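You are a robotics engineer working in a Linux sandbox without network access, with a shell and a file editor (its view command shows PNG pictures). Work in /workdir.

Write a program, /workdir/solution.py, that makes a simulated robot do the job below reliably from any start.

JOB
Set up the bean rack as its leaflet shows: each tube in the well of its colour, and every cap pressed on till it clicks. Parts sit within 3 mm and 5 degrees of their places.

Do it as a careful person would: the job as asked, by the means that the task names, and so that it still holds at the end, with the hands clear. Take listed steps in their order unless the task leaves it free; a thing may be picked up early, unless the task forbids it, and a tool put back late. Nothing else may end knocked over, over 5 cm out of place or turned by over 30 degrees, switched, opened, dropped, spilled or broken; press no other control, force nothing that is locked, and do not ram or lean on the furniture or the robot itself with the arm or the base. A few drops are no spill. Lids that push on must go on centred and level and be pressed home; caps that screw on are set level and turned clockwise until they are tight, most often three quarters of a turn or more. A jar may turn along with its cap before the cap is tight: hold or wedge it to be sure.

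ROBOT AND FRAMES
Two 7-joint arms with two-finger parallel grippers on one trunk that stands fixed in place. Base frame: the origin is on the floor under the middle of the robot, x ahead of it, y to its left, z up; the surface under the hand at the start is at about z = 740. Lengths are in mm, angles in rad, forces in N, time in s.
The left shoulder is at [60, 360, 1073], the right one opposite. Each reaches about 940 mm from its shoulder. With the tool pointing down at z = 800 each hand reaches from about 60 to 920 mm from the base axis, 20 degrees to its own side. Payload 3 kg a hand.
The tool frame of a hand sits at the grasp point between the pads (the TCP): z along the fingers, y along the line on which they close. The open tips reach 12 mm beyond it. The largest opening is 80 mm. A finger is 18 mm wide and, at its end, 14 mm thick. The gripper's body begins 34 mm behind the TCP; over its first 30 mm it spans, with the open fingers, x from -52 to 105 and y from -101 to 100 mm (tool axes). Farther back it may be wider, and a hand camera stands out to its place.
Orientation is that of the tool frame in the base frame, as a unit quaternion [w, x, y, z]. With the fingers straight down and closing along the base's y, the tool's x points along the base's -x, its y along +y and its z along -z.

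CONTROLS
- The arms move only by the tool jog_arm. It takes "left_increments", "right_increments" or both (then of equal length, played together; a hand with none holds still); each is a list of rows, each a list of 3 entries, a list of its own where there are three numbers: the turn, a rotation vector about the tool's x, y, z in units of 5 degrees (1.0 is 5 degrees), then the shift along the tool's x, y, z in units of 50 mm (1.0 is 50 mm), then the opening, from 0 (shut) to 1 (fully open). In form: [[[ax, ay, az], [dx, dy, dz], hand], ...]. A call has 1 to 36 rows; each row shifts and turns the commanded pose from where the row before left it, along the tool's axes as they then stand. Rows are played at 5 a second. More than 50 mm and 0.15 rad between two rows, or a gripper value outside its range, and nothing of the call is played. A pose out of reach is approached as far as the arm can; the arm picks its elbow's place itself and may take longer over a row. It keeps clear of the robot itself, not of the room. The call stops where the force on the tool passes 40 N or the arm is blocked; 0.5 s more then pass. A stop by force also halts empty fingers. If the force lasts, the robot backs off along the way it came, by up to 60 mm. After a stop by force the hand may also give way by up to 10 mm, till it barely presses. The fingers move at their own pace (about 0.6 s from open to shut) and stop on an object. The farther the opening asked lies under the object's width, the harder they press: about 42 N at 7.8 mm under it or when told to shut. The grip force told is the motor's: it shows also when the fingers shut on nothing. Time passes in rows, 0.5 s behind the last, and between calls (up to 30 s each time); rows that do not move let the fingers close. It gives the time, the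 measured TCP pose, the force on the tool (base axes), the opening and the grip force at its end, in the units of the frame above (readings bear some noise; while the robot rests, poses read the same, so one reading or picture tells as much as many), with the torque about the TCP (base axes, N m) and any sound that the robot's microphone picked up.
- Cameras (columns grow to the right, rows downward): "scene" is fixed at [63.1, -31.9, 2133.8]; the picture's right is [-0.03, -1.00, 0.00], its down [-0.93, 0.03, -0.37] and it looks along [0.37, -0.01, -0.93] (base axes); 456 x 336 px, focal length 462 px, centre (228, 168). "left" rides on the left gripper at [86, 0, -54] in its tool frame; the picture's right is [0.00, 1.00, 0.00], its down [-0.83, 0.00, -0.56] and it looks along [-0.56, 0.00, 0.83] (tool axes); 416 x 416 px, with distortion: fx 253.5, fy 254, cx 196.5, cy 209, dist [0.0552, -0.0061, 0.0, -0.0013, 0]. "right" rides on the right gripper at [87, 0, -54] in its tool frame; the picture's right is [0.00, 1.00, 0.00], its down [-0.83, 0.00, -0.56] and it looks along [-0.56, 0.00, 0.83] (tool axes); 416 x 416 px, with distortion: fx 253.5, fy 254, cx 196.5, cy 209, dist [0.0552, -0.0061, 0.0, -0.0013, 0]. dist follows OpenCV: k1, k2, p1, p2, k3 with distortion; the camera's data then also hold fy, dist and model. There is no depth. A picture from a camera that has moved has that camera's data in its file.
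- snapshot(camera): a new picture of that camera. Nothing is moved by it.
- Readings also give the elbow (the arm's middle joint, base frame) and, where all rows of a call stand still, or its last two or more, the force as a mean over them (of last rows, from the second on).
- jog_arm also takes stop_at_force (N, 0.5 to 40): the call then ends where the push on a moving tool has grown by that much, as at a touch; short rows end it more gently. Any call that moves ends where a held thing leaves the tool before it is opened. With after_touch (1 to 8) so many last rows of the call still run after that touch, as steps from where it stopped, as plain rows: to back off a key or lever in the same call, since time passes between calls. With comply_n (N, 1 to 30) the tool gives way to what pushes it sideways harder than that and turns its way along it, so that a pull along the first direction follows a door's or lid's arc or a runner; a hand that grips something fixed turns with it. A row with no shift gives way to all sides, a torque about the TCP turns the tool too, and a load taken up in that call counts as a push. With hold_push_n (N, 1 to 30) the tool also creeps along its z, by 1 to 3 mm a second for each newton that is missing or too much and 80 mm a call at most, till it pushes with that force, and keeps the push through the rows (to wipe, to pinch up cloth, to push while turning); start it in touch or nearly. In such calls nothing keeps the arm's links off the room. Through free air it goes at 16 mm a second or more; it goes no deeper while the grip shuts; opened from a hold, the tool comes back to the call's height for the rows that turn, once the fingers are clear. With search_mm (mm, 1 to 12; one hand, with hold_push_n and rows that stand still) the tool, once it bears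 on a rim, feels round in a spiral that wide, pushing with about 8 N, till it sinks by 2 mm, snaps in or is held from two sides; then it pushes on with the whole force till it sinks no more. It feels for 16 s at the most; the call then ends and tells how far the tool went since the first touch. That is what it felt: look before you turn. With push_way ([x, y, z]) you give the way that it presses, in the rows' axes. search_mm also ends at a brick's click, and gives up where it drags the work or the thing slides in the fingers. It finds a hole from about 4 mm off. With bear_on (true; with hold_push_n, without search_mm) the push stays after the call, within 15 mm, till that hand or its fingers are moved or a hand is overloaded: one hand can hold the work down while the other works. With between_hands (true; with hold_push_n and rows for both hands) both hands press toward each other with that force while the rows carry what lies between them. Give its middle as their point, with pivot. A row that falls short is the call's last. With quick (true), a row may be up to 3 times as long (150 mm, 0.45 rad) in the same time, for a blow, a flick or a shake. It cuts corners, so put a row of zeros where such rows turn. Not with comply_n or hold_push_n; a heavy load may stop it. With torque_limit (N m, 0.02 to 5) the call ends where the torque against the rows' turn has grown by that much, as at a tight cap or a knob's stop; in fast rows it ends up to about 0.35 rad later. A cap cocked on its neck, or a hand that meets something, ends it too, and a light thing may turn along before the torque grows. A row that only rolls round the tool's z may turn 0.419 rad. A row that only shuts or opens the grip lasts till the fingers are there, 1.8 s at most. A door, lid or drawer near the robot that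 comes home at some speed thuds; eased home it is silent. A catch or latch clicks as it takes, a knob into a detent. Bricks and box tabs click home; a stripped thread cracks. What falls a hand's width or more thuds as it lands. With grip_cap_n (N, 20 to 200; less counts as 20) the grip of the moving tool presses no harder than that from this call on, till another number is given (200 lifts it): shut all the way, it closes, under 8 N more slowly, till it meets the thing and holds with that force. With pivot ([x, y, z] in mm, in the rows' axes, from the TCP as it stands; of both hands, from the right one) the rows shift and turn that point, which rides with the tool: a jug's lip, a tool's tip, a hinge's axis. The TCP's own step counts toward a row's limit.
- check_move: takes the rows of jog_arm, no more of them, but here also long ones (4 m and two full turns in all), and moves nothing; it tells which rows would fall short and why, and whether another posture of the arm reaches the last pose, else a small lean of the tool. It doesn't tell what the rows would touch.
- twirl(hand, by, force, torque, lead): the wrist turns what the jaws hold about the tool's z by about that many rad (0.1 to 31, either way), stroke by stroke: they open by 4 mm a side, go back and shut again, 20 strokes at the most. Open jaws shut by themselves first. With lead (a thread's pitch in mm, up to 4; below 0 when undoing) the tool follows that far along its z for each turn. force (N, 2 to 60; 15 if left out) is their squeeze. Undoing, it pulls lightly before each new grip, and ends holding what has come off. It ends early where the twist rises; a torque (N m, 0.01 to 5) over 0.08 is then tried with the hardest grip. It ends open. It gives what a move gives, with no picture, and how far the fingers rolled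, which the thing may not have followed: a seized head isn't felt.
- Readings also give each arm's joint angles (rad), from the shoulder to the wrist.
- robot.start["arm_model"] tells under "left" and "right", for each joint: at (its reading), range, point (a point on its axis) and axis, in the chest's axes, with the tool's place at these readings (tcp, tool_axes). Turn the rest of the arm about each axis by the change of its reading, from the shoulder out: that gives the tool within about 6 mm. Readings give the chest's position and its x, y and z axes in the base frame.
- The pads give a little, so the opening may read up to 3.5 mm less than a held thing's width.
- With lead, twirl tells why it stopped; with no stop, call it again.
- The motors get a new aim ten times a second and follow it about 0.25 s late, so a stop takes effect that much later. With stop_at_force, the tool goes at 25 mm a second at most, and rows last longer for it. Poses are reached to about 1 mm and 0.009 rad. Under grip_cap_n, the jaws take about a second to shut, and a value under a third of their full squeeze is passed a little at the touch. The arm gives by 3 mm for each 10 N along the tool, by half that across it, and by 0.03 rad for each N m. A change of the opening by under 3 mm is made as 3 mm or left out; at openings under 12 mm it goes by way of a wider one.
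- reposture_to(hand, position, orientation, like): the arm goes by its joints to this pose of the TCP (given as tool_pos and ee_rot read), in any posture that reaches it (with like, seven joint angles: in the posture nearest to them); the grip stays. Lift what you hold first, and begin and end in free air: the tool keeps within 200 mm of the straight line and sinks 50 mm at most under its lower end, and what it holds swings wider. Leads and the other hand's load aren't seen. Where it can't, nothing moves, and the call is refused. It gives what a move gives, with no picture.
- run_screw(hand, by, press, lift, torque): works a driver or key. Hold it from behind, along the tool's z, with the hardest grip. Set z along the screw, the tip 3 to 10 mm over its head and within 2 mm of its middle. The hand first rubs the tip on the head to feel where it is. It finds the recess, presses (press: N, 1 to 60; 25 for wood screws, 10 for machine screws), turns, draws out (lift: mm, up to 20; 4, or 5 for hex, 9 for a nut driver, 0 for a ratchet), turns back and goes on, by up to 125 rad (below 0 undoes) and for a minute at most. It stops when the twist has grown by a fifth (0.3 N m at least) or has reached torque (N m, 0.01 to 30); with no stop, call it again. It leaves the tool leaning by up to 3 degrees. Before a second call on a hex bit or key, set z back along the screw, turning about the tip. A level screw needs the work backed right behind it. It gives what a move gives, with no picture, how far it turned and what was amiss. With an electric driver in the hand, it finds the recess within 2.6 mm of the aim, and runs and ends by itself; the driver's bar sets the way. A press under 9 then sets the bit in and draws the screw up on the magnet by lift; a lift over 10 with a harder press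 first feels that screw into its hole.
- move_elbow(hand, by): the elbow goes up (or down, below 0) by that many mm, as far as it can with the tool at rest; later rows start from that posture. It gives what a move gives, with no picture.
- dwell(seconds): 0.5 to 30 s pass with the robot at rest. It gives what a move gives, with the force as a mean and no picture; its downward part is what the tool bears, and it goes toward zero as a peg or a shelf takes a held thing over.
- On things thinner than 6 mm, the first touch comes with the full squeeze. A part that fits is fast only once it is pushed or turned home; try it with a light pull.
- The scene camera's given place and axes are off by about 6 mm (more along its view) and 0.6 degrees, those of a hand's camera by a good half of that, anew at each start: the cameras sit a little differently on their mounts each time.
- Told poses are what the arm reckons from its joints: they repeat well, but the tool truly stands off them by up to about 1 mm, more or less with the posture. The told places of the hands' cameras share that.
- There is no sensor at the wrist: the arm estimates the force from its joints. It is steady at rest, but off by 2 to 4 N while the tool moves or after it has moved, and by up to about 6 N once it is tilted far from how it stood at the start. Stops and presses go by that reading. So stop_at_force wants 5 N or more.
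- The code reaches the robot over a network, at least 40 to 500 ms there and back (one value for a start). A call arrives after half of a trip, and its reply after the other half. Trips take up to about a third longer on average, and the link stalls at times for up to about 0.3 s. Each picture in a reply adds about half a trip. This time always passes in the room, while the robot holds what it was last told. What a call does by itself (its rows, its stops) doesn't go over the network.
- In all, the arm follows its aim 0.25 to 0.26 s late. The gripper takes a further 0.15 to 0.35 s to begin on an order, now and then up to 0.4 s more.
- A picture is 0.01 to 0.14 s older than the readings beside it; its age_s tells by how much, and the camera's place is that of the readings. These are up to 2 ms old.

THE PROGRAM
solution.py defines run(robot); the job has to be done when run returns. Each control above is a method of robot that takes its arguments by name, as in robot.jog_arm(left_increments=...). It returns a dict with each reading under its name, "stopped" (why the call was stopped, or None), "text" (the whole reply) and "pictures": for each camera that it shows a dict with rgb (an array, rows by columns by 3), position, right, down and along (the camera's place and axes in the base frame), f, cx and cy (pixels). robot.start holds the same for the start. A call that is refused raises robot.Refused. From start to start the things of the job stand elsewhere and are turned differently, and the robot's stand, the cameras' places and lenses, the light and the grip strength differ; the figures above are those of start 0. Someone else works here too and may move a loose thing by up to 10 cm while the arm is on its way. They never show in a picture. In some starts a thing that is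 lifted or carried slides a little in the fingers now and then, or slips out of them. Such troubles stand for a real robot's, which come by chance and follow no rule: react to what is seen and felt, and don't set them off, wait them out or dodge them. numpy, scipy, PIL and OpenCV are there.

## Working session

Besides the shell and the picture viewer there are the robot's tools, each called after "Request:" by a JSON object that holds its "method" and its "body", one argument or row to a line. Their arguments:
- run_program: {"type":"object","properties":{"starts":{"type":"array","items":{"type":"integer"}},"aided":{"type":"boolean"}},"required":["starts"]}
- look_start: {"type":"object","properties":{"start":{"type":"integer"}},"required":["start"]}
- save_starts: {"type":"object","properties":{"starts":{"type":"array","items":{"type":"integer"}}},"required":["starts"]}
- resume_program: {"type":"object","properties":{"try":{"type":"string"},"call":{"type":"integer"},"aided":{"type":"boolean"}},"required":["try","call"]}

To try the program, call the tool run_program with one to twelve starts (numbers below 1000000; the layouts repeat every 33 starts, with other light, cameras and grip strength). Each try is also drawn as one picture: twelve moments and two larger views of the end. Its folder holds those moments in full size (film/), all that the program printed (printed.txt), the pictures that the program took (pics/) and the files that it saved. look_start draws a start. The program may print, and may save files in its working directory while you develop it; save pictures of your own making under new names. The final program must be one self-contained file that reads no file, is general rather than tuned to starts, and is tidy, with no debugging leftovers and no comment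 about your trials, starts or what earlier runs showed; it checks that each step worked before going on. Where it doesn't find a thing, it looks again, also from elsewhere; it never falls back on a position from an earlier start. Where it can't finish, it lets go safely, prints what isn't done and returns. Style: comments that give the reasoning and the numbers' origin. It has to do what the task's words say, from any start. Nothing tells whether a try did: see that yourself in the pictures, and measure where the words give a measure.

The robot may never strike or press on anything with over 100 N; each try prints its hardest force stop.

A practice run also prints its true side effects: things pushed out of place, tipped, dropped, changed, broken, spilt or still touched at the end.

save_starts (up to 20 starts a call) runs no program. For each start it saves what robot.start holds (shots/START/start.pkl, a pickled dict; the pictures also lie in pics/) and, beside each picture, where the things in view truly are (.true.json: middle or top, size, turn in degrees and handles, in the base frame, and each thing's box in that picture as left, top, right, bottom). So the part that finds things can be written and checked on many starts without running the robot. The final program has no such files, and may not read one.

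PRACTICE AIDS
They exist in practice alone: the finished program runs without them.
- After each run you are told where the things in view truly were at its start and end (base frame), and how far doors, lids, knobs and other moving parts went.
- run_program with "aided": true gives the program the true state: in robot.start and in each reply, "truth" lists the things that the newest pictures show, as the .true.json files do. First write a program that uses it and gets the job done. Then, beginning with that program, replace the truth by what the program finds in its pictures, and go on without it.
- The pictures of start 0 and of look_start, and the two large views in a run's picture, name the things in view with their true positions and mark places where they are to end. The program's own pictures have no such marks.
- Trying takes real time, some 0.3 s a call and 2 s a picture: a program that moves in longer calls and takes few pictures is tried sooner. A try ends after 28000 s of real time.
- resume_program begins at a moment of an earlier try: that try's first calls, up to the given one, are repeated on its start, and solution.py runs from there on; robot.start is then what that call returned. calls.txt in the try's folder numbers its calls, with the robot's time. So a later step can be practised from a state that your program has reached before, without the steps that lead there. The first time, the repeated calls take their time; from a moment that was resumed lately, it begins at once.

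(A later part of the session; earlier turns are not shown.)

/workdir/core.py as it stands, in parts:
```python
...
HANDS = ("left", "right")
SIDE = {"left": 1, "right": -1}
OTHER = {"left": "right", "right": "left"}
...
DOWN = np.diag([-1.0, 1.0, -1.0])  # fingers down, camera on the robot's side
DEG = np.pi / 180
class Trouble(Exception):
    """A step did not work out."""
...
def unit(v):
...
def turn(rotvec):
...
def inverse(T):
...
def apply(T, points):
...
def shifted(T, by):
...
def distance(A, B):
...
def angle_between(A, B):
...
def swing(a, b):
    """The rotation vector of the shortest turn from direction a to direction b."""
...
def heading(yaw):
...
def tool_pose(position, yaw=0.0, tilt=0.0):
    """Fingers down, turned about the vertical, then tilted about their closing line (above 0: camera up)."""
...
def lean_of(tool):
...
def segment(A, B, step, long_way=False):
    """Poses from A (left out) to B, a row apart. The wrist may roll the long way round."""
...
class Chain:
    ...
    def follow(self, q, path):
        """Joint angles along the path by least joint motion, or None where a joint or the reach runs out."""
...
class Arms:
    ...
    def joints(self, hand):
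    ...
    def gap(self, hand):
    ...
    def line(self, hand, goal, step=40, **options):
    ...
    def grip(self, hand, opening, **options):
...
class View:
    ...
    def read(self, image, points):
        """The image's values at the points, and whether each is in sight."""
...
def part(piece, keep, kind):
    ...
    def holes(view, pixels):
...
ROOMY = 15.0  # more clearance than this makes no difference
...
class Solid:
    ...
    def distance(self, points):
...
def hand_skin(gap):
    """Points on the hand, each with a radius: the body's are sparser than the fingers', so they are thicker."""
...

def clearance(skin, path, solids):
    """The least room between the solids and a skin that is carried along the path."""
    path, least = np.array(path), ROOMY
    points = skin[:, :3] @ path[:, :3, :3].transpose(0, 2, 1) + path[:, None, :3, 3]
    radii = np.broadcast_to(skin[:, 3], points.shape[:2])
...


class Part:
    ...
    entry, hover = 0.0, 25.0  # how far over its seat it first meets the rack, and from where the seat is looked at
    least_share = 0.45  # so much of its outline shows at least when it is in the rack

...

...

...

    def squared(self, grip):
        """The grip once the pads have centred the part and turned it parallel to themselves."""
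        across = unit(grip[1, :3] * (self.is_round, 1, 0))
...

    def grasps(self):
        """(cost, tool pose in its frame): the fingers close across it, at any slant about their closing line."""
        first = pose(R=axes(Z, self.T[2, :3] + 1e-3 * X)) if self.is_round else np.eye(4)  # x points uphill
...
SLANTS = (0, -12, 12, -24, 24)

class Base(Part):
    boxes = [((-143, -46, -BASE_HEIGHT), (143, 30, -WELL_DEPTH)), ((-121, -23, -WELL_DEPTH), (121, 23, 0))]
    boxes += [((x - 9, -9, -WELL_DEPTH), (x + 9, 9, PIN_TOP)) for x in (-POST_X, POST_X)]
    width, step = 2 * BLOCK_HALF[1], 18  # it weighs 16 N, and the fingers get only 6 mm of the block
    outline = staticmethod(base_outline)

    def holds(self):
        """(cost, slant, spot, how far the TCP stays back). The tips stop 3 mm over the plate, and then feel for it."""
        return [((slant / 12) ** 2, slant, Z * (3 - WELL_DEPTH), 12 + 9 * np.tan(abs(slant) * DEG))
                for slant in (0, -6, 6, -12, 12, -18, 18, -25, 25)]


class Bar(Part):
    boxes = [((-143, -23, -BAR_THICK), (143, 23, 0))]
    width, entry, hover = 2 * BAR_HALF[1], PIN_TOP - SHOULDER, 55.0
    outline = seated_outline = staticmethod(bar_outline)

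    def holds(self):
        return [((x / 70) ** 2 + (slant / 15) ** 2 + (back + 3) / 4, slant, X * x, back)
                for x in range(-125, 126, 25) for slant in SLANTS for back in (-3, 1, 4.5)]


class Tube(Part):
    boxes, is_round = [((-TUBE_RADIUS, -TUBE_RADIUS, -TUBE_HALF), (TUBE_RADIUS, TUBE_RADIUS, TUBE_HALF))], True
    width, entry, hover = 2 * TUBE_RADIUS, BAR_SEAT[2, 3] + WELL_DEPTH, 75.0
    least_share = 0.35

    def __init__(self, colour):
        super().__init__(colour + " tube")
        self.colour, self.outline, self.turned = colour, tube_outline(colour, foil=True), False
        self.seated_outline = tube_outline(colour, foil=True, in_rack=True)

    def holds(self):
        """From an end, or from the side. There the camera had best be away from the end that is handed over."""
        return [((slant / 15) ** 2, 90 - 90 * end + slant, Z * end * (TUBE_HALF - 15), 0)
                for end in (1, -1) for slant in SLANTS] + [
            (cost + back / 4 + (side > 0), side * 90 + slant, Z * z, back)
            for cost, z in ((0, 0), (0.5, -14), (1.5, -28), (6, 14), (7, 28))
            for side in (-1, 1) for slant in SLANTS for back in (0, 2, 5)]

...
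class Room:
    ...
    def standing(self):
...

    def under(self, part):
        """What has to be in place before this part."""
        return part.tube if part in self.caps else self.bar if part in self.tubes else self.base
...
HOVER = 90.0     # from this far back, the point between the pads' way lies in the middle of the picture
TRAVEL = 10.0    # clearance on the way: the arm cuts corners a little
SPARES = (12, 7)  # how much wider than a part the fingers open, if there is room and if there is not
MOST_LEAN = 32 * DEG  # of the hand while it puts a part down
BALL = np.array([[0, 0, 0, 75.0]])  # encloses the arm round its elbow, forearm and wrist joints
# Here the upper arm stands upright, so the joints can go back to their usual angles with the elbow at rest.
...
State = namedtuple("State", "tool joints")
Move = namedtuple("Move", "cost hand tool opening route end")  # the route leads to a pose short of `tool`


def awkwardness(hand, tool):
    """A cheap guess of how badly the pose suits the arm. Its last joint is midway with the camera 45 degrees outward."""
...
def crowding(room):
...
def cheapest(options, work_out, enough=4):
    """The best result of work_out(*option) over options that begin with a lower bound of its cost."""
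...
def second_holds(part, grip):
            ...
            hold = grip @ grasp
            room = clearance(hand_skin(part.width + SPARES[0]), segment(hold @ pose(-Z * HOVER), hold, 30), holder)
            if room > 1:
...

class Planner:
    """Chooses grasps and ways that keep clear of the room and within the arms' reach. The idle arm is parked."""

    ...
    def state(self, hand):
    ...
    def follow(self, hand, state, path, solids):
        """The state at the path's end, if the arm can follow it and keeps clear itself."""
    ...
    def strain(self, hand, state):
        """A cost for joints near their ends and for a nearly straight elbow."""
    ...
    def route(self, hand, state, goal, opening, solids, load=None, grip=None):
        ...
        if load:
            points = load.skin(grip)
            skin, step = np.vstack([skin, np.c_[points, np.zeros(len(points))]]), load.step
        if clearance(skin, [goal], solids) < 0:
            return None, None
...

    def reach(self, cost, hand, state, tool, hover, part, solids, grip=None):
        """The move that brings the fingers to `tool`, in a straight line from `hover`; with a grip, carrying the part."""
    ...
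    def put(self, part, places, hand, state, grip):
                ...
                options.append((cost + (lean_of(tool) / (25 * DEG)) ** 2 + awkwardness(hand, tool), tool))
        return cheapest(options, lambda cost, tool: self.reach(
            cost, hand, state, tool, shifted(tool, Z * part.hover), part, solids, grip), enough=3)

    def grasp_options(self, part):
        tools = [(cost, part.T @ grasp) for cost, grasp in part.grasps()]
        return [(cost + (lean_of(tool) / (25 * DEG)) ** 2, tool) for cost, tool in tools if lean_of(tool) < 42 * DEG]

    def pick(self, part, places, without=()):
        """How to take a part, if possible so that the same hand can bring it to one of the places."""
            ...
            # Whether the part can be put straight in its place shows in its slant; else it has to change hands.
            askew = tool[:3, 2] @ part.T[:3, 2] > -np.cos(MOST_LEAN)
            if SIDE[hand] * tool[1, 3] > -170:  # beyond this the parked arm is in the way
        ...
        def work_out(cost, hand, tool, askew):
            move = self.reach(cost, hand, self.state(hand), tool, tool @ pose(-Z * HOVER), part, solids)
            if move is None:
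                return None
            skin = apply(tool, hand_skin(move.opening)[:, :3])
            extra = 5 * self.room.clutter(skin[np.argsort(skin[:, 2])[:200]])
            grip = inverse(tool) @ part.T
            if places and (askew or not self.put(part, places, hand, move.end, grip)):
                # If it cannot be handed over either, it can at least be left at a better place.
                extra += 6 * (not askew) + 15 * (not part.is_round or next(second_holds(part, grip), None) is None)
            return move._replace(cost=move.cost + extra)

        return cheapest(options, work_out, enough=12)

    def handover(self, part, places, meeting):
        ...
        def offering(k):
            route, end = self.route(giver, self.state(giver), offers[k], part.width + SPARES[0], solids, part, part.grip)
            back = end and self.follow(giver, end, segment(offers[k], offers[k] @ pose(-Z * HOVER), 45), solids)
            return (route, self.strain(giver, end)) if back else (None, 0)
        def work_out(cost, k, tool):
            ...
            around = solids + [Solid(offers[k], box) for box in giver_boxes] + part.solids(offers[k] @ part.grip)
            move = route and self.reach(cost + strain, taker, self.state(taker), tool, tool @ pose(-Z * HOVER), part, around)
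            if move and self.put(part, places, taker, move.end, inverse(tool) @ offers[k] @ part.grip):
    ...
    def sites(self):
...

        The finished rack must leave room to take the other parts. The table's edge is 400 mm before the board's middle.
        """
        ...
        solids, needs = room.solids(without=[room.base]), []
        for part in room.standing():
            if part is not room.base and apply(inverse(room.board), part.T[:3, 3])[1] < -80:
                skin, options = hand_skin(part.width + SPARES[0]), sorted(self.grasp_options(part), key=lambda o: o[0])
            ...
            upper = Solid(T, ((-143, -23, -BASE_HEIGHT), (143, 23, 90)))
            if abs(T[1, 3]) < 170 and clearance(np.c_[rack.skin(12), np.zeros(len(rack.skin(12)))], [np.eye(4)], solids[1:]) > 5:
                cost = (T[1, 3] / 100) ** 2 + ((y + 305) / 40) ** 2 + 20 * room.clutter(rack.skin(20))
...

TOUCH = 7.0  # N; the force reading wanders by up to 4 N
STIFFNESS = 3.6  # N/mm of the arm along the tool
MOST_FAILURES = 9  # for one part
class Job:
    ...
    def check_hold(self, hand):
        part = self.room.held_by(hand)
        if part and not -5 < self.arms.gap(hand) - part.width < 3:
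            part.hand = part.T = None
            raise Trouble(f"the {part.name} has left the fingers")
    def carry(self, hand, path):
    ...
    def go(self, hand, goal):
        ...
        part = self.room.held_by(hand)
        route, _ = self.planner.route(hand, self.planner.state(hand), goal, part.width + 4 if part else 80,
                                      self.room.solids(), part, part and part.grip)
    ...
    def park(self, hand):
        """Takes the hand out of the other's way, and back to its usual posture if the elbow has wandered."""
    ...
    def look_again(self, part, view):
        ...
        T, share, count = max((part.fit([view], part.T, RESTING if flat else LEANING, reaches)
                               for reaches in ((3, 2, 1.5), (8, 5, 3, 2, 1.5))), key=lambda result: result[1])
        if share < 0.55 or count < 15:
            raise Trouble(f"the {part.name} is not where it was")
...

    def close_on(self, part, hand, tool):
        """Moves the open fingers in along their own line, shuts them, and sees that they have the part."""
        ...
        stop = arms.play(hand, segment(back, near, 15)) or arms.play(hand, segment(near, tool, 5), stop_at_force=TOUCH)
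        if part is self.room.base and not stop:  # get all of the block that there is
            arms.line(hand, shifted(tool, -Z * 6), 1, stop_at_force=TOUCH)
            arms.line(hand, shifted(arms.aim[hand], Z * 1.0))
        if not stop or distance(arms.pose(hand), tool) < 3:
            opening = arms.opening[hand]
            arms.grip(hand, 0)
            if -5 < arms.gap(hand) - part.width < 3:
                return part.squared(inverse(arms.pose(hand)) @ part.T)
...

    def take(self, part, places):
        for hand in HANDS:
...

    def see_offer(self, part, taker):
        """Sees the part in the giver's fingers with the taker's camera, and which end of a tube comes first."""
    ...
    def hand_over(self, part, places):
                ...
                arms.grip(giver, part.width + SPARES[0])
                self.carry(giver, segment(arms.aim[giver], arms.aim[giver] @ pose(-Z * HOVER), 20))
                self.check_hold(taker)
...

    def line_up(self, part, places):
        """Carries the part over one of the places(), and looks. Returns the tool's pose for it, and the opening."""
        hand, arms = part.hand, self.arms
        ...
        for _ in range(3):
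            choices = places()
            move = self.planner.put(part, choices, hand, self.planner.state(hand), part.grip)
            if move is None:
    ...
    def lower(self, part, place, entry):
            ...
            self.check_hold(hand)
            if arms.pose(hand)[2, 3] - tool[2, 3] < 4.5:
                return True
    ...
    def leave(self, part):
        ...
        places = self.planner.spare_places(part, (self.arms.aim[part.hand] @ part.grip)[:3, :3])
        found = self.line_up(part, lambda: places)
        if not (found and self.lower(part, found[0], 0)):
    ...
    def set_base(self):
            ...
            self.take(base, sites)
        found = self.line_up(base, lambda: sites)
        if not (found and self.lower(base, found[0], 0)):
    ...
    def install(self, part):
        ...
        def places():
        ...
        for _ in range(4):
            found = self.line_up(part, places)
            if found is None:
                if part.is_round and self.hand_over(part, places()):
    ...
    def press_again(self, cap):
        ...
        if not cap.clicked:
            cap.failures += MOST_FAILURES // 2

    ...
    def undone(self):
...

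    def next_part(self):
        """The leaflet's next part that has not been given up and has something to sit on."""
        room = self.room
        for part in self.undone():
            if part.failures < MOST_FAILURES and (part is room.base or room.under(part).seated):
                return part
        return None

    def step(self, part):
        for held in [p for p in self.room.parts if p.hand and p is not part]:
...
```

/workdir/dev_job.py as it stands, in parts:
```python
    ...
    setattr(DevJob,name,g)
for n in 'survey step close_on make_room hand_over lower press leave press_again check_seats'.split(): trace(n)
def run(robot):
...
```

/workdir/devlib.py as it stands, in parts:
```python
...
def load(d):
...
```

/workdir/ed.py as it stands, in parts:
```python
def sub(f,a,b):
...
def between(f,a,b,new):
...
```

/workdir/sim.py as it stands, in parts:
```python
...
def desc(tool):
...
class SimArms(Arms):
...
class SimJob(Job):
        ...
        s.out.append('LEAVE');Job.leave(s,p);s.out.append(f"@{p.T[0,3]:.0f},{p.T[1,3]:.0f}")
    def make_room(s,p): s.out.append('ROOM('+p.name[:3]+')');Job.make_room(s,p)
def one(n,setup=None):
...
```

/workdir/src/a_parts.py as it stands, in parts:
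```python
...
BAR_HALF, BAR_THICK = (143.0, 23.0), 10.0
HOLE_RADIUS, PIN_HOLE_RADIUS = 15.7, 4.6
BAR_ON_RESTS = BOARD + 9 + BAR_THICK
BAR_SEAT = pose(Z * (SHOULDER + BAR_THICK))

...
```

View /workdir/m.png

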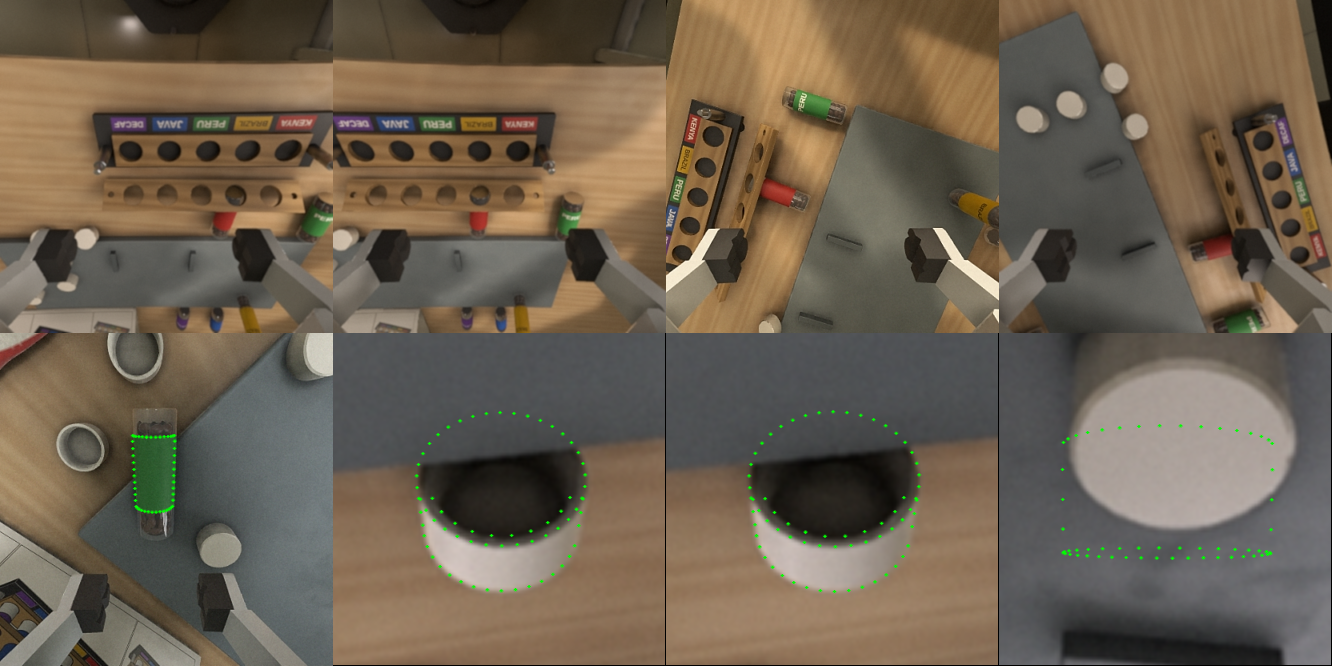

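```bash
cd /workdir && python3 - <<'E'
from ed import *
P='src/a_parts.py'
import os
if 'HOLE_RADIUS, PIN_HOLE_RADIUS' not in open(P).read(): P=A
sub(P,"HOLE_RADIUS, PIN_HOLE_RADIUS = 15.7, 4.6\n","HOLE_RADIUS, PIN_HOLE_RADIUS = 15.7, 4.6\nWEB = 22.5  # between fingers in two holes: 18.6 mm of wood, and the pads' edges meet the curved walls sooner\n")
# parts
sub(E,'''    def squared(self, grip):
''','''    def span(self, grip):
        """How wide it is between the fingers, for a grip or its inverse."""
        return self.width

    def squared(self, grip):
''')
between(E,'class Base(Part)','class Tube(Part)','''class Base(Part):
    boxes = [((-143, -46, -BASE_HEIGHT), (143, 30, -WELL_DEPTH)), ((-121, -23, -WELL_DEPTH), (121, 23, 0))]
    boxes += [((x - 9, -9, -WELL_DEPTH), (x + 9, 9, PIN_TOP)) for x in (-POST_X, POST_X)]
    width, step = 2 * BLOCK_HALF[1], 18  # it weighs 16 N, and the fingers get only 6 mm of the block
    outline = staticmethod(base_outline)

    def holds(self):
        """(cost, slant, spot, how far the TCP stays back). The tips stop 3 mm over the plate, and then feel for it.

        With more slant, just a corner of each pad would hold it, and it would swing.
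        """
        return [((slant / 8) ** 2, slant, Z * (3 - WELL_DEPTH), 12 + 9 * np.tan(abs(slant) * DEG))
                for slant in (0, -6, 6, -12, 12)]


class Bar(Part):
    boxes = [((-143, y, -BAR_THICK), (143, y + 8, 0)) for y in (-23, 15)]  # the wood to both sides of the holes
    width, entry, hover = 2 * BAR_HALF[1], PIN_TOP - SHOULDER, 55.0
    outline = seated_outline = staticmethod(bar_outline)

    def holds(self):
        return [((x / 70) ** 2 + (slant / 15) ** 2 + (back + 3) / 4, slant, X * x, back)
                for x in range(-125, 126, 25) for slant in SLANTS for back in (-3, 1, 4.5)]

    def grasps(self):
        """Where something lies against its side, the fingers can still go into two holes."""
        return super().grasps() + [
            (9 + (x / 50) ** 2 + (slant / 12) ** 2 + back / 4, tool_pose(X * x, yaw * DEG, slant * DEG) @ pose(-Z * back))
            for x in (-75, -25, 25, 75) for yaw in (-90, 90) for slant in (0, -10, 10, -20, 20) for back in (2, 4.5)]

    def span(self, grip):
        return self.width if abs(grip[1, 1]) > 0.5 else WEB

    def squared(self, grip):
        return grip if self.span(grip) == WEB else super().squared(grip)


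''')
sub(E,"            for side in (-1, 1) for slant in SLANTS for back in (0, 2, 5)]","            for side in (-1, 1) for slant in SLANTS + (-36, 36, -48, 48) for back in (0, 2, 5)]")
sub(E,'''            (cost + back / 4 + (side > 0), side * 90''','''            (cost + back / 4 + (side > 0) + max(0, abs(slant) - 24) / 3, side * 90''')
# planner
sub(F,"MOST_LEAN = 32 * DEG  # of the hand while it puts a part down\n","SEATING_LEAN, MOST_LEAN = 32 * DEG, 52 * DEG  # of the hand: at the rack, where it has to feel well, and anywhere\n")
between(F,'    def reach(self','    def grasp_options(self','''    def reach(self, cost, hand, state, tool, hover, openings, solids, load=None, grip=None):
        """The move that brings the fingers to `tool` in a straight line from `hover`, with the first opening that fits."""
        for extra, opening in enumerate(openings):
            skin = hand_skin(opening)
            if clearance(skin, [tool], solids) < 0 or clearance(skin, segment(hover, tool, 12), solids) < 0:
                continue
            route, end = self.route(hand, state, hover, opening, solids, load, grip)
            end = end and self.follow(hand, end, segment(hover, tool, 45), solids)
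            if end is None:
                return None
            # The table, the board and the part itself are bound to be near, and are known well.
            others = [s for s in solids[2:] if s.distance(tool[:3, 3]) > 8]
            cost += extra + crowding(clearance(skin, segment(hover, tool, 30), others))
            return Move(cost + self.strain(hand, end) + len(route) / 60, hand, tool, opening, route, end)
        return None

    def put(self, part, places, hand, state, grip, most_lean=SEATING_LEAN):
        """How to bring a held part to one of the places, each a (cost, pose)."""
        solids, options = self.room.solids(without=[part]), []
        for cost, place in places:
            tool = place @ inverse(grip)
            if lean_of(tool) < most_lean:
                options.append((cost + (lean_of(tool) / (25 * DEG)) ** 2 + awkwardness(hand, tool), tool))
        return cheapest(options, lambda cost, tool: self.reach(
            cost, hand, state, tool, shifted(tool, Z * part.hover), part.span(grip) + SPARES, solids, part, grip), enough=3)

''')
sub(F,"SPARES = (12, 7)  #","SPARES = np.array([12, 7])  #")
sub(F,"if lean_of(tool) < 42 * DEG]","if lean_of(tool) < MOST_LEAN]")
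sub(F,"> -np.cos(MOST_LEAN)","> -np.cos(SEATING_LEAN)")
sub(F,'''            move = self.reach(cost, hand, self.state(hand), tool, tool @ pose(-Z * HOVER), part, solids)
            if move is None:
                return None
''','''            grip = inverse(tool) @ part.T
            move = self.reach(cost, hand, self.state(hand), tool, backed(tool), part.span(grip) + SPARES, solids)
            if move is None:
                return None
''')
sub(F,"            grip = inverse(tool) @ part.T\n            if places and","            if places and")
sub(F,"        return cheapest(options, work_out, enough=12)\n",'''        return cheapest(options, work_out, enough=12 if places else 3)

    def shove(self, part):
        """How to push a part to where it can be taken, with the shut fingertips: the move up to it, and the stroke."""
        solids, others, start = self.room.solids(), self.room.solids(without=[part]), part.T
        body, skin = part.skin(start), hand_skin(0)

        def stroke_along(way):
            """The shortest push that is enough. Things that the part touches now do not count for its first 10 mm."""
            try:
                for length in (25, 45, 70, 110):
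                    part.T = shifted(start, way * length)
                    path = segment(pose(way * 10 + 4 * Z), pose(way * length + 4 * Z), 5)
                    if clearance(bare(body), path, others) < -2 or not self.room.is_safe(part.T[:3, 3] + 40 * way):
                        break
                    if self.pick(part, None):
                        return way * length
                return None
            finally:
                part.T = start

        def work_out(cost, hand, tool, stroke):
            end = shifted(tool, stroke)
            path = segment(tool, end, 10) + segment(end, backed(end), 15)
            move = clearance(skin, path, others) >= 0 and self.reach(
                cost, hand, self.state(hand), tool, backed(tool), [0], solids)
            return move._replace(stroke=stroke) if move and self.follow(hand, move.end, path, others) else None

        options = []
        for yaw in part.shoving_yaws():
            stroke = stroke_along(heading(yaw))
            for (cost, tool), hand in itertools.product([] if stroke is None else poses_behind(part, yaw), HANDS):
                if SIDE[hand] * tool[1, 3] > -170:
                    options.append((cost + np.linalg.norm(stroke) / 25 + awkwardness(hand, tool), hand, tool, stroke))
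        return cheapest(options, work_out)
''')
sub(F,"self.reach(cost + strain, taker, self.state(taker), tool, tool @ pose(-Z * HOVER), part, around)","self.reach(\n                cost + strain, taker, self.state(taker), tool, backed(tool), part.width + SPARES, around)")
sub(F,'''Move = namedtuple("Move", "cost hand tool opening route end")  # the route leads to a pose short of `tool`
''','''Move = namedtuple("Move", "cost hand tool opening route end stroke", defaults=[None])  # the route ends short of `tool`


def backed(tool):
    return tool @ pose(-Z * HOVER)


def bare(points):
    """A skin without thickness."""
    return np.c_[points, np.zeros(len(points))]
''')
sub(F,"segment(hold @ pose(-Z * HOVER), hold, 30)","segment(backed(hold), hold, 30)")
sub(F,"segment(offers[k], offers[k] @ pose(-Z * HOVER), 45)","segment(offers[k], backed(offers[k]), 45)")
sub(F,'''            points = load.skin(grip)
            skin, step = np.vstack([skin, np.c_[points, np.zeros(len(points))]]), load.step
''','''            skin, step = np.vstack([skin, bare(load.skin(grip))]), load.step
''')
sub(F,"clearance(np.c_[rack.skin(12), np.zeros(len(rack.skin(12)))], [np.eye(4)], solids[1:])","clearance(bare(rack.skin(12)), [np.eye(4)], solids[1:])")
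sub(F,'''class Planner:
''','''def poses_behind(part, yaw):
    """(cost, tool pose) of the shut fingers just short of the part, to push it along this heading."""
    way, skin = heading(yaw), hand_skin(0)[:, :3]
    tips, solids = skin[skin[:, 2] > -20], part.solids()
    low, top = part.skin(part.T)[:, 2].min(), solids[0].top
    for quarter, lean in itertools.product(range(4), (0, -20, 20, -35, 35, -50, 50)):
        R = turn(np.cross(Z, way) * lean * DEG) @ turn(Z * (yaw + quarter * np.pi / 2)) @ DOWN
        lowest = (tips @ R.T)[:, 2].min()
        for height in np.arange(low + 3, top - 6, 4):  # a low push is best, as it does not tip the part
            tool = pose((*part.T[:2, 3], height - lowest), R)
            steps = np.arange(200, 0, -1.5)
            points = apply(tool, tips) - steps[:, None, None] * way
            touching = np.min([solid.distance(points).min(1) for solid in solids], 0) < 0.5
            if touching.any():
                yield (lean / 25) ** 2 + (height - low) / 10 + quarter % 2, shifted(tool, -way * (steps[touching][0] + 1.5))


class Planner:
''')
sub(E,'''    def grasps(self):
        """(cost, tool pose in its frame)''','''    def shoving_yaws(self):
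        """The headings in which it goes straight when it is pushed at its middle."""
        if self.is_round and abs(self.T[2, 2]) > 0.7:
            return np.arange(0, 360, 30) * DEG
        length = self.T[:3, 2 if self.is_round else 0]
        return np.arctan2(length[1], length[0]) + np.arange(0, 360, 90) * DEG

    def grasps(self):
        """(cost, tool pose in its frame)''')
sub(E,'''    def under(self, part):
''','''    def is_safe(self, spot):
        """Whether the spot is well inside the table, whose edge lies 400 mm before the board's middle."""
        x, y, _ = apply(inverse(self.board), spot)
        return abs(x) < 480 and y > -370

    def under(self, part):
''')
sub(F,'''The finished rack must leave room to take the other parts. The table's edge is 400 mm before the board's middle.''','''The finished rack must leave room to take the other parts.''')
sub(F,'''        for part in room.standing():
            if part is not room.base and apply''','''        for part in room.standing():
            if part is not room.base and apply''')
# job
sub(G,"self.arms.gap(hand) - part.width < 3:\n            part.hand = part.T = None","self.arms.gap(hand) - part.span(part.grip) < 3:\n            part.hand = part.T = None")
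sub(G,"goal, part.width + 4 if part else 80,","goal, self.arms.gap(hand) // 4 * 4 + 8 if part else 80,")
sub(G,"if -5 < arms.gap(hand) - part.width < 3:","if -5 < arms.gap(hand) - part.span(inverse(tool) @ part.T) < 3:")
sub(G,"for reaches in ((3, 2, 1.5), (8, 5, 3, 2, 1.5))), key=lambda result: result[1])\n        if share < 0.55 or","for reaches in (REACHES[4:], REACHES[2:], REACHES)), key=lambda result: result[1])\n        if share < 0.45 or")
sub(G,"TOUCH = 7.0","REACHES = (16, 12, 8, 5, 3, 2, 1.5)  # how far to either side edges are sought, round by round\n\nTOUCH = 7.0")
between(G,'    def take(self','    def see_offer(self','''    def approach(self, part, move):
        """Goes to where the move's last stretch begins, and looks. Returns the tool's goal, if the move still holds."""
        hand, relative = move.hand, inverse(part.T) @ move.tool
        self.park(OTHER[hand])
        self.arms.opening[hand] = move.opening
        self.carry(hand, move.route)
        self.look_again(part, self.look(hand))
        tool = part.T @ relative
        room = clearance(hand_skin(move.opening), segment(self.arms.aim[hand], tool, 12), self.room.solids())
        holds = distance(tool, move.tool) < 12 and angle_between(tool, move.tool) < 8 * DEG and room > -1.5
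        return tool if holds else None

    def take(self, part, places):
        for hand in HANDS:
            if abs(self.arms.joints(hand)[2]) > 1:  # the upper arm has twisted, bit by bit
                self.park(hand)
        for _ in range(5):
            move = self.planner.pick(part, places)
            if move is None:
                self.make_room(part)
            elif (tool := self.approach(part, move)) is not None:
                hand = move.hand
                part.grip, part.hand = self.close_on(part, hand, tool), hand
                self.carry(hand, segment(self.arms.aim[hand], shifted(self.arms.aim[hand], Z * 12), 5))
                return
        raise Trouble(f"there is no way to take the {part.name}")

    def make_room(self, part):
        """Puts aside one of the loose parts that keep the hand from this one, or else pushes them apart."""
        planner = self.planner
        near = [p for p in self.room.standing() if not p.seated and p is not part and distance(p.T, part.T) < 260]
        blocking = sorted(near, key=lambda p: (p.is_round, -distance(p.T, part.T)))
        if planner.pick(part, None, without=blocking):
            for other in list(blocking):  # spare the long ones first, and then the far ones
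                if planner.pick(part, None, without=[p for p in blocking if p is not other]):
                    blocking.remove(other)
            for other in blocking:
                if planner.pick(other, None):
                    self.take(other, None)
                    return self.leave(other)
        if self.shove(part):
            return
        for other in sorted(near, key=lambda p: distance(p.T, part.T)):  # these may be in the way of a push
            if other.is_round and clearance(bare(other.skin(other.T)), [np.eye(4)], part.solids(), 60) < 60:
                if planner.pick(other, None):
                    self.take(other, None)
                    return self.leave(other)
                if self.shove(other):
                    return
        part.failures += 2
        raise Trouble(f"the {part.name} is out of reach")

    def shove(self, part):
        """Pushes a part to where it can be taken. Tells whether there was a way."""
        arms, move = self.arms, self.planner.shove(part)
        tool = move and self.approach(part, move)
        if tool is not None:
            hand = move.hand
            if self.move_in(hand, tool):
                arms.line(hand, shifted(tool, move.stroke + 3 * unit(move.stroke)), 5, stop_at_force=part.weight + TOUCH)
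                part.T = shifted(part.T, arms.pose(hand)[:3, 3] - tool[:3, 3] - 3 * unit(move.stroke))
                arms.line(hand, shifted(arms.aim[hand], -2 * unit(move.stroke)))
            self.carry(hand, segment(arms.aim[hand], backed(arms.aim[hand]), 15))
            self.look_again(part, self.look(hand))
        return move is not None

''')
between(G,'    def close_on(self','        if part is self.room.base and','''    def move_in(self, hand, tool):
        """Moves the fingers in along their own line, feeling for the last 45 mm. Tells whether they got there."""
        arms, near = self.arms, tool @ pose(-Z * 45)
        stop = arms.line(hand, near, 15) or arms.line(hand, tool, 5, stop_at_force=TOUCH)
        return not stop or distance(arms.pose(hand), tool) < 3

    def close_on(self, part, hand, tool):
        """Moves the open fingers in, shuts them, and sees that they have the part. Returns the grip."""
        arms, back = self.arms, self.arms.aim[hand]
        arrived = self.move_in(hand, tool)
''')
sub(G,"        if part is self.room.base and not stop:  # get all","        if arrived and part is self.room.base:  # get all")
sub(G,"        if not stop or distance(arms.pose(hand), tool) < 3:\n            opening","        if arrived:\n            opening")
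sub(G,"segment(arms.aim[giver], arms.aim[giver] @ pose(-Z * HOVER), 20)","segment(arms.aim[giver], backed(arms.aim[giver]), 20)")
sub(G,"def line_up(self, part, places):","def line_up(self, part, places, most_lean=SEATING_LEAN):")
sub(G,"self.planner.put(part, choices, hand, self.planner.state(hand), part.grip)","self.planner.put(part, places, hand, self.planner.state(hand), part.grip, most_lean)")
sub(G,"            choices = places()\n","")
sub(G,"one of the places(), and looks. Returns the tool's pose for it, and the opening.","one of the places, and looks. Returns that place, the opening and the picture.")
sub(G,"self.line_up(part, lambda: places)","self.line_up(part, places, MOST_LEAN)")
sub(G,"self.line_up(base, lambda: sites)","self.line_up(base, sites, MOST_LEAN)")
sub(G,"found = self.line_up(part, places)\n            if found is None","found = self.line_up(part, places())\n            if found is None")
sub(G,"            if arms.pose(hand)[2, 3] - tool[2, 3] < 4.5:","            if arms.pose(hand)[2, 3] - tool[2, 3] < (4.5 if entry else 8):")
between(G,'    def next_part(self','    def step(self','''    def next_part(self):
        """The leaflet's next part that has something to sit on. One that has failed too often waits for the others."""
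        room = self.room
        ready = [part for part in self.undone()
                 if part.failures < 1.5 * MOST_FAILURES and (part is room.base or room.under(part).seated)]
        return min(ready, key=lambda part: part.failures >= MOST_FAILURES, default=None)

''')
sub(G,"cap.failures += MOST_FAILURES // 2","cap.failures += MOST_FAILURES")
sub(E,"    least_share = 0.45  # so","    weight = 1.0\n    least_share = 0.45  # so")
sub(E,"    width, step = 2 * BLOCK_HALF[1], 18  # it weighs 16 N, and the fingers get only 6 mm of the block","    width, weight, step = 2 * BLOCK_HALF[1], 16.0, 18  # gently, as the fingers get only 6 mm of the block")
sub(E,'''def clearance(skin, path, solids):
    """The least room between the solids and a skin that is carried along the path."""
    path, least = np.array(path), ROOMY
''','''def clearance(skin, path, solids, enough=ROOMY):
    """The least room between the solids and a skin that is carried along the path."""
    path, least = np.array(path), enough
''')
E
python3 - <<'E'
import re
s=open('/workdir/sim.py').read()
s=s.replace("    def make_room(s,p):","    def move_in(s,h,tool): s.out.append('SHOVE'+h[0]+desc(tool));return not s.arms.line(h,tool,15)\n    def make_room(s,p):")
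open('/workdir/sim.py','w').write(s)
s=open('/workdir/dev_job.py').read()
s=s.replace("'survey step close_on make_room","'survey step close_on shove make_room")
open('/workdir/dev_job.py','w').write(s)
E
cat > simcase.py <<'E'
from sim import *
def case(n):
    board,leaflet,wood,parts,name,s=pickle.load(open(f'data/case_{n}.pkl','rb'))
    def setup(J):
        r=J.room;r.board,r.wood=board,wood;r.leaflet=leaflet if leaflet is not None else r.leaflet
        for p in r.parts: p.T,p.hand,p.grip,p.seated=parts[p.name];p.clicked=p.seated
        if n==97: r.bar.T=pose((402,3,761),turn(Z*91*DEG)@turn(X*-50*DEG))@pose(Z*5);print(r.bar.T[:3,2])
        u=[p for p in r.parts if p.name==name][0];J.undone=lambda:[] if u.seated else [u]
    return one(s%33,setup)[1]
if __name__=='__main__':
    for r in Pool(2).imap(case,[int(x) for x in sys.argv[1].split(',')],1): print(r,flush=True)
E
OMP_NUM_THREADS=1 python3 simcase.py 82,90,91,92,94,95,97,98
```

```text
16 2s e406 gui:Ly-0l12 >y180l9 
24!! 130s e308 ROOM(pur) TIMEOUT ABORT
25!! 130s e375 ROOM(yel) ROOM(yel) TIMEOUT  the yellow tube is out of reach|ABORT
26!! 130s e308 ROOM(pur) TIMEOUT ABORT
28! 126s e449 ROOM(yel) SHOVEry6l0 yel:Ly-84l24 LEAVE >y-84l24 @640,150 yel:Ly-84l0 [y-90l45]Ry90l45 R >y90l1 
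29!! 116s e311 ROOM(gui) SHOVEly-59l0 ROOM(gui) red:Ly-149l11 LEAVE >y-59l12 @639,250 ROOM(gui) gre:Ly-57l0 LEAVE >y-57l0 @579,200 ROOM(gui) ROOM(gui)  the guide bar is out of reach|ABORT
31! 7s e448 ROOM(gui) red:Ly178l13 LEAVE >y-92l12 @587,84 gui:Ly-179l30 >y-179l20 R 
32 2s e414 gui:Ry3l3 >y0l0 
```

```bash
cd /workdir && wc -l src/*.py && cat build.sh && cat src/a_head.py src/a_parts.py
```

```text
  119 src/a_head.py
   58 src/a_parts.py
  114 src/b_arms.py
  281 src/c_vision.py
  307 src/d_find.py
  235 src/e_room.py
  298 src/f_plan.py
  559 src/g_job.py
 1971 total
#!/bin/bash
# usage: build.sh [dev files...]
cd /workdir; cat src/*.py "$@" > solution.py; python3 -c "import ast;ast.parse(open('solution.py').read())"
"""Sets up the bean rack in the leaflet's order: base, guide bar, tubes, caps.

Lengths are in mm, forces in N, angles in rad. Poses are 4 x 4 matrices in the robot's base frame.
"""
import itertools
from collections import namedtuple
from contextlib import suppress
from functools import lru_cache

import cv2
import numpy as np
from scipy.ndimage import gaussian_filter1d, maximum_filter
from scipy.spatial.transform import Rotation

HANDS = ("left", "right")
SIDE = {"left": 1, "right": -1}
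OTHER = {"left": "right", "right": "left"}
X, Y, Z = np.eye(3)
DOWN = np.diag([-1.0, 1.0, -1.0])  # fingers down, camera on the robot's side
DEG = np.pi / 180


class Trouble(Exception):
    """A step did not work out."""


# ---------------------------------------------------------------- geometry

def unit(v):
    return v / (np.linalg.norm(v, axis=-1, keepdims=True) + 1e-12)


def turn(rotvec):
    return cv2.Rodrigues(np.asarray(rotvec, float))[0]


def rotvec(R):
    return Rotation.from_matrix(R).as_rotvec()


def pose(position=(0, 0, 0), R=np.eye(3)):
    T = np.eye(4)
    T[:3, :3], T[:3, 3] = R, position
    return T


def nudge(step):
    """The pose of a six-vector: a shift, then a rotation vector."""
    return pose(step[:3], turn(step[3:]))


def inverse(T):
    return pose(-T[:3, :3].T @ T[:3, 3], T[:3, :3].T)


def apply(T, points):
    return np.asarray(points, float) @ T[:3, :3].T + T[:3, 3]


def shifted(T, by):
    return pose(T[:3, 3] + by, T[:3, :3])


def distance(A, B):
    return np.linalg.norm(A[:3, 3] - B[:3, 3])


def angle_between(A, B):
    return np.linalg.norm(rotvec(A[:3, :3].T @ B[:3, :3]))


def swing(a, b):
    """The rotation vector of the shortest turn from direction a to direction b."""
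    axis = np.cross(a, b)
    return unit(axis) * np.arctan2(np.linalg.norm(axis), a @ b)


def axes(z, x):
    """A rotation with this z axis and its x axis as near to x as can be."""
    z = unit(np.asarray(z, float))
    x = unit(x - z * (z @ x))
    return np.column_stack([x, np.cross(z, x), z])


def heading(yaw):
    return np.array([np.cos(yaw), np.sin(yaw), 0.0])


def tool_pose(position, yaw=0.0, tilt=0.0):
    """Fingers down, turned about the vertical, then tilted about their closing line (above 0: camera up)."""
    return pose(position, turn(Z * yaw) @ DOWN @ turn(Y * tilt))


def lean_and_yaw(T):
    lean = swing(-Z, T[:3, 2])
    x = turn(-lean) @ T[:3, 0]
    return lean, np.arctan2(-x[1], -x[0])


def lean_of(tool):
    return np.arccos(np.clip(-tool[2, 2], -1, 1))


def wrapped(angle):
    return (angle + np.pi) % (2 * np.pi) - np.pi


def segment(A, B, step, long_way=False):
    """Poses from A (left out) to B, a row apart. The wrist may roll the long way round."""
    (lean_a, yaw_a), (lean_b, yaw_b) = lean_and_yaw(A), lean_and_yaw(B)
    roll = wrapped(yaw_b - yaw_a)
    if long_way:
        roll -= np.sign(roll) * 2 * np.pi
    way = B[:3, 3] - A[:3, 3]
    angle = abs(roll) + np.linalg.norm(lean_b - lean_a)
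    count = int(np.ceil(max(1, np.linalg.norm(way) / step, angle / 0.14)))  # a row may turn 0.15 rad
    return [pose(A[:3, 3] + way * t, turn(lean_a + (lean_b - lean_a) * t) @ turn(Z * (yaw_a + roll * t)) @ DOWN)
            for t in np.arange(1, count + 1) / count]


# ---------------------------------------------------------------- the things of the job
# All sizes were measured in calibrated hand-camera pictures.

TABLE = 740.0
BOARD = TABLE + 16
BOARD_HALF = (290.0, 130.0)  # the board's origin is in the middle of its upper face; its y points away from the robot
LEAFLET_HALF_WIDTH, LEAFLET_LENGTH, LEAFLET_LEAN = 210.0, 297.0, 27 * DEG  # origin in the middle of its foot
COLOURS = ("red", "yellow", "green", "blue", "purple")  # the wells' order along x, and the leaflet's order
PITCH = 50.0

# Base: origin on the wooden block, over the middle well; the labels lie towards -y.
BASE_HEIGHT = 19.0
WELL_RADIUS, WELL_DEPTH = 15.9, 7.0
BLOCK_HALF = (121.0, 23.0)
LABEL_Y, LABEL_HALF = -34.0, (21.0, 8.5)
POST_X, SHOULDER, PIN_TOP = 132.0, 32.0, 46.0

# Bar: origin in the middle of its upper face. It starts on two rests of 9 mm that are part of the board.
BAR_HALF, BAR_THICK = (143.0, 23.0), 10.0
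HOLE_RADIUS, PIN_HOLE_RADIUS = 15.7, 4.6
WEB = 22.5  # between fingers in two holes: 18.6 mm of wood, and the pads' edges meet the curved walls sooner
BAR_ON_RESTS = BOARD + 9 + BAR_THICK
BAR_SEAT = pose(Z * (SHOULDER + BAR_THICK))

# Tube: origin in its middle, z towards the foil. The beans end 9 mm above the band and 22 mm below it.
TUBE_RADIUS, TUBE_HALF, FOIL_RADIUS = 15.0, 47.5, 14.4
BAND = (-22.5, 30.5)
BAND_MIDDLE = sum(BAND) / 2
REVERSED = pose(R=turn(np.pi * X))
TUBE_REVERSED = pose(2 * BAND_MIDDLE * Z) @ REVERSED  # the same band with the foil at its other end

# Cap: origin in its middle, z towards the closed end.
CAP_RADIUS, CAP_BORE, CAP_HALF = 18.0, 15.6, 9.0
CAP_SEAT = pose(Z * (TUBE_HALF + 4 - CAP_HALF))  # once it has clicked, its top lies 4 mm over the foil
LEANING_TILT = 35 * DEG  # within 5 degrees, when it leans from the table on the board's edge
LEANING_HEIGHT = TABLE + CAP_RADIUS * np.sin(LEANING_TILT) + CAP_HALF * np.cos(LEANING_TILT)

# Bands and labels as (hue in degrees, its tolerance, least saturation). Wood has hue 30 and stays under 0.6.
PAINT = {"red": (2, 14, 0.48), "yellow": (46, 13, 0.68), "green": (118, 38, 0.3),
         "blue": (222, 20, 0.44), "purple": (282, 28, 0.3)}


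def well_x(colour):
    return PITCH * (COLOURS.index(colour) - 2)


def hand_boxes(gap):
    """The hand in its tool frame, as (low corner, high corner): tips and shanks of the fingers, then the rest."""
    fingers = [((-9, 0, -7), (9, 15, 12)), ((-10, 6, -17), (10, 22, -7)), ((-11, 10, -36), (11, 28, -17))]
    boxes = [np.sort((np.array(box) + Y * gap / 2) * (1, side, 1), axis=0) for box in fingers for side in (-1, 1)]
    return boxes + [np.array(box, float) for box in (
        ((-28, -102, -105), (28, 102, -34)),    # body
        ((-53, -16, -72), (-28, 16, -35)),      # box on its back
        ((28, -7, -100), (76, 7, -68)),         # camera stalk
        ((72, -16, -90), (106, 16, -42)),       # camera
        ((-60, -60, -170), (60, 60, -105)))]    # flange
```

```bash
cd /workdir && cat src/b_arms.py
```

```text
# ---------------------------------------------------------------- arms

class Chain:
    """The joints of one arm, to foresee whether it can follow a path."""

    def __init__(self, model, chest):
        self.at, self.range = np.array(model["at"]), np.array(model["range"])
        self.point = apply(chest, model["point"])
        self.axis = unit(np.array(model["axis"]) @ chest[:3, :3].T)
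        self.tool = chest @ pose(model["tcp"], np.array(model["tool_axes"]).T)

    def forward(self, q):
        """The tool's pose, and each joint's point and axis."""
        R, p, points, directions = np.eye(3), np.zeros(3), [], []
        for point, axis, angle in zip(self.point, self.axis, q - self.at):
            points.append(R @ point + p)
            directions.append(R @ axis)
            R = R @ turn(axis * angle)
            p = points[-1] - R @ point
        return pose(p, R) @ self.tool, np.array(points), np.array(directions)

    def follow(self, q, path):
        """Joint angles along the path by least joint motion, or None where a joint or the reach runs out."""
        track = []
        for goal in path:
            for _ in range(8):
                T, points, directions = self.forward(q)
                error = np.r_[(goal[:3, 3] - T[:3, 3]) / 300,
                              cv2.Rodrigues(goal[:3, :3] @ T[:3, :3].T)[0].ravel()]
                if np.linalg.norm(error) < 0.004:
                    break
                J = np.vstack([np.cross(directions, T[:3, 3] - points).T / 300, directions.T])
                q = q + J.T @ np.linalg.solve(J @ J.T + 2e-3 * np.eye(6), error)
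                q = np.clip(q, self.range[:, 0] + 0.1, self.range[:, 1] - 0.1)
                q[3] = max(q[3], 0.65)  # a straighter elbow is singular and feels forces badly
            else:
                return None
            track.append(q)
        return track


class Arms:
    """Moves the arms and keeps their newest readings."""

    def __init__(self, robot):
        self.robot, self.readings = robot, dict(robot.start)
        chest = pose(robot.start["chest position"], np.array(robot.start["chest axes"]).T)
        self.chain = {h: Chain(robot.start["arm_model"][h], chest) for h in HANDS}
        self.aim = {h: self.pose(h) for h in HANDS}
        self.opening = {h: min(self.gap(h), 80.0) for h in HANDS}
        self.clicked = False

    def pose(self, hand):
        w, x, y, z = self.readings[hand + "_ee_rot"]
        return pose(self.readings[hand + "_tool_pos"], Rotation.from_quat([x, y, z, w]).as_matrix())

    def joints(self, hand):
        return np.array(self.readings[hand + "_joint angles"])

    def gap(self, hand):
        return self.readings[hand + "_finger_gap"]

    def force(self, hand):
        return np.array(self.readings[hand + "_force"])

    def rows(self, hand, path):
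        rows, last = [], self.aim[hand]
        for T in path:
            step = inverse(last) @ T
            rows.append([(rotvec(step[:3, :3]) / (5 * DEG)).tolist(), (step[:3, 3] / 50).tolist(),
                         self.opening[hand] / 80])
            last = T
        return rows

    def note(self, reply):
        self.readings.update(reply)
        self.clicked |= any(sound in str(reply.get("heard")) for sound in ("snap", "click"))
        return reply

    def play(self, hand, path, **options):
        """Plays the path. Returns why it ended early, or None."""
        for first in range(0, len(path), 36):
            part = path[first:first + 36]
            stop = self.note(self.robot.jog_arm(**{hand + "_increments": self.rows(hand, part)}, **options))["stopped"]
            # Rows add to the commanded pose, which is known unless the arm was stopped or gave way.
            self.aim[hand] = self.pose(hand) if stop or "hold_push_n" in options else part[-1]
            if stop:
                return stop
        return None

    def travel(self, hand, path):
        """Plays a path through free air, and lets the next one make up for what the arm is off at its end."""
        stop, T = self.play(hand, path), self.pose(hand)
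        miss = inverse(self.aim[hand]) @ T
        miss = np.r_[miss[:3, 3], rotvec(miss[:3, :3])]
        # Up to 3 mm is friction, which changes with the next move; making up for all of it would overshoot.
        slight = np.linalg.norm(miss[:3]) < 3 and np.linalg.norm(miss[3:]) < 1.5 * DEG
        self.aim[hand] = self.aim[hand] @ nudge(miss / 2) if slight else T
        if stop or distance(path[-1], T) > 15 or angle_between(path[-1], T) > 5 * DEG:
            raise Trouble(f"the {hand} arm did not get there: {stop or 'it fell short'}")

    def line(self, hand, goal, step=40, **options):
        return self.play(hand, segment(self.aim[hand], goal, step), **options)

    def grip(self, hand, opening, **options):
        self.opening[hand] = opening
        return self.play(hand, [self.aim[hand]], **options)

    def reposture(self, hand, goal, joints):
        x, y, z, w = Rotation.from_matrix(goal[:3, :3]).as_quat()
        self.note(self.robot.reposture_to(hand=hand, position=goal[:3, 3].tolist(), orientation=[w, x, y, z],
                                          like=joints.tolist()))
        self.aim[hand] = self.pose(hand)
```

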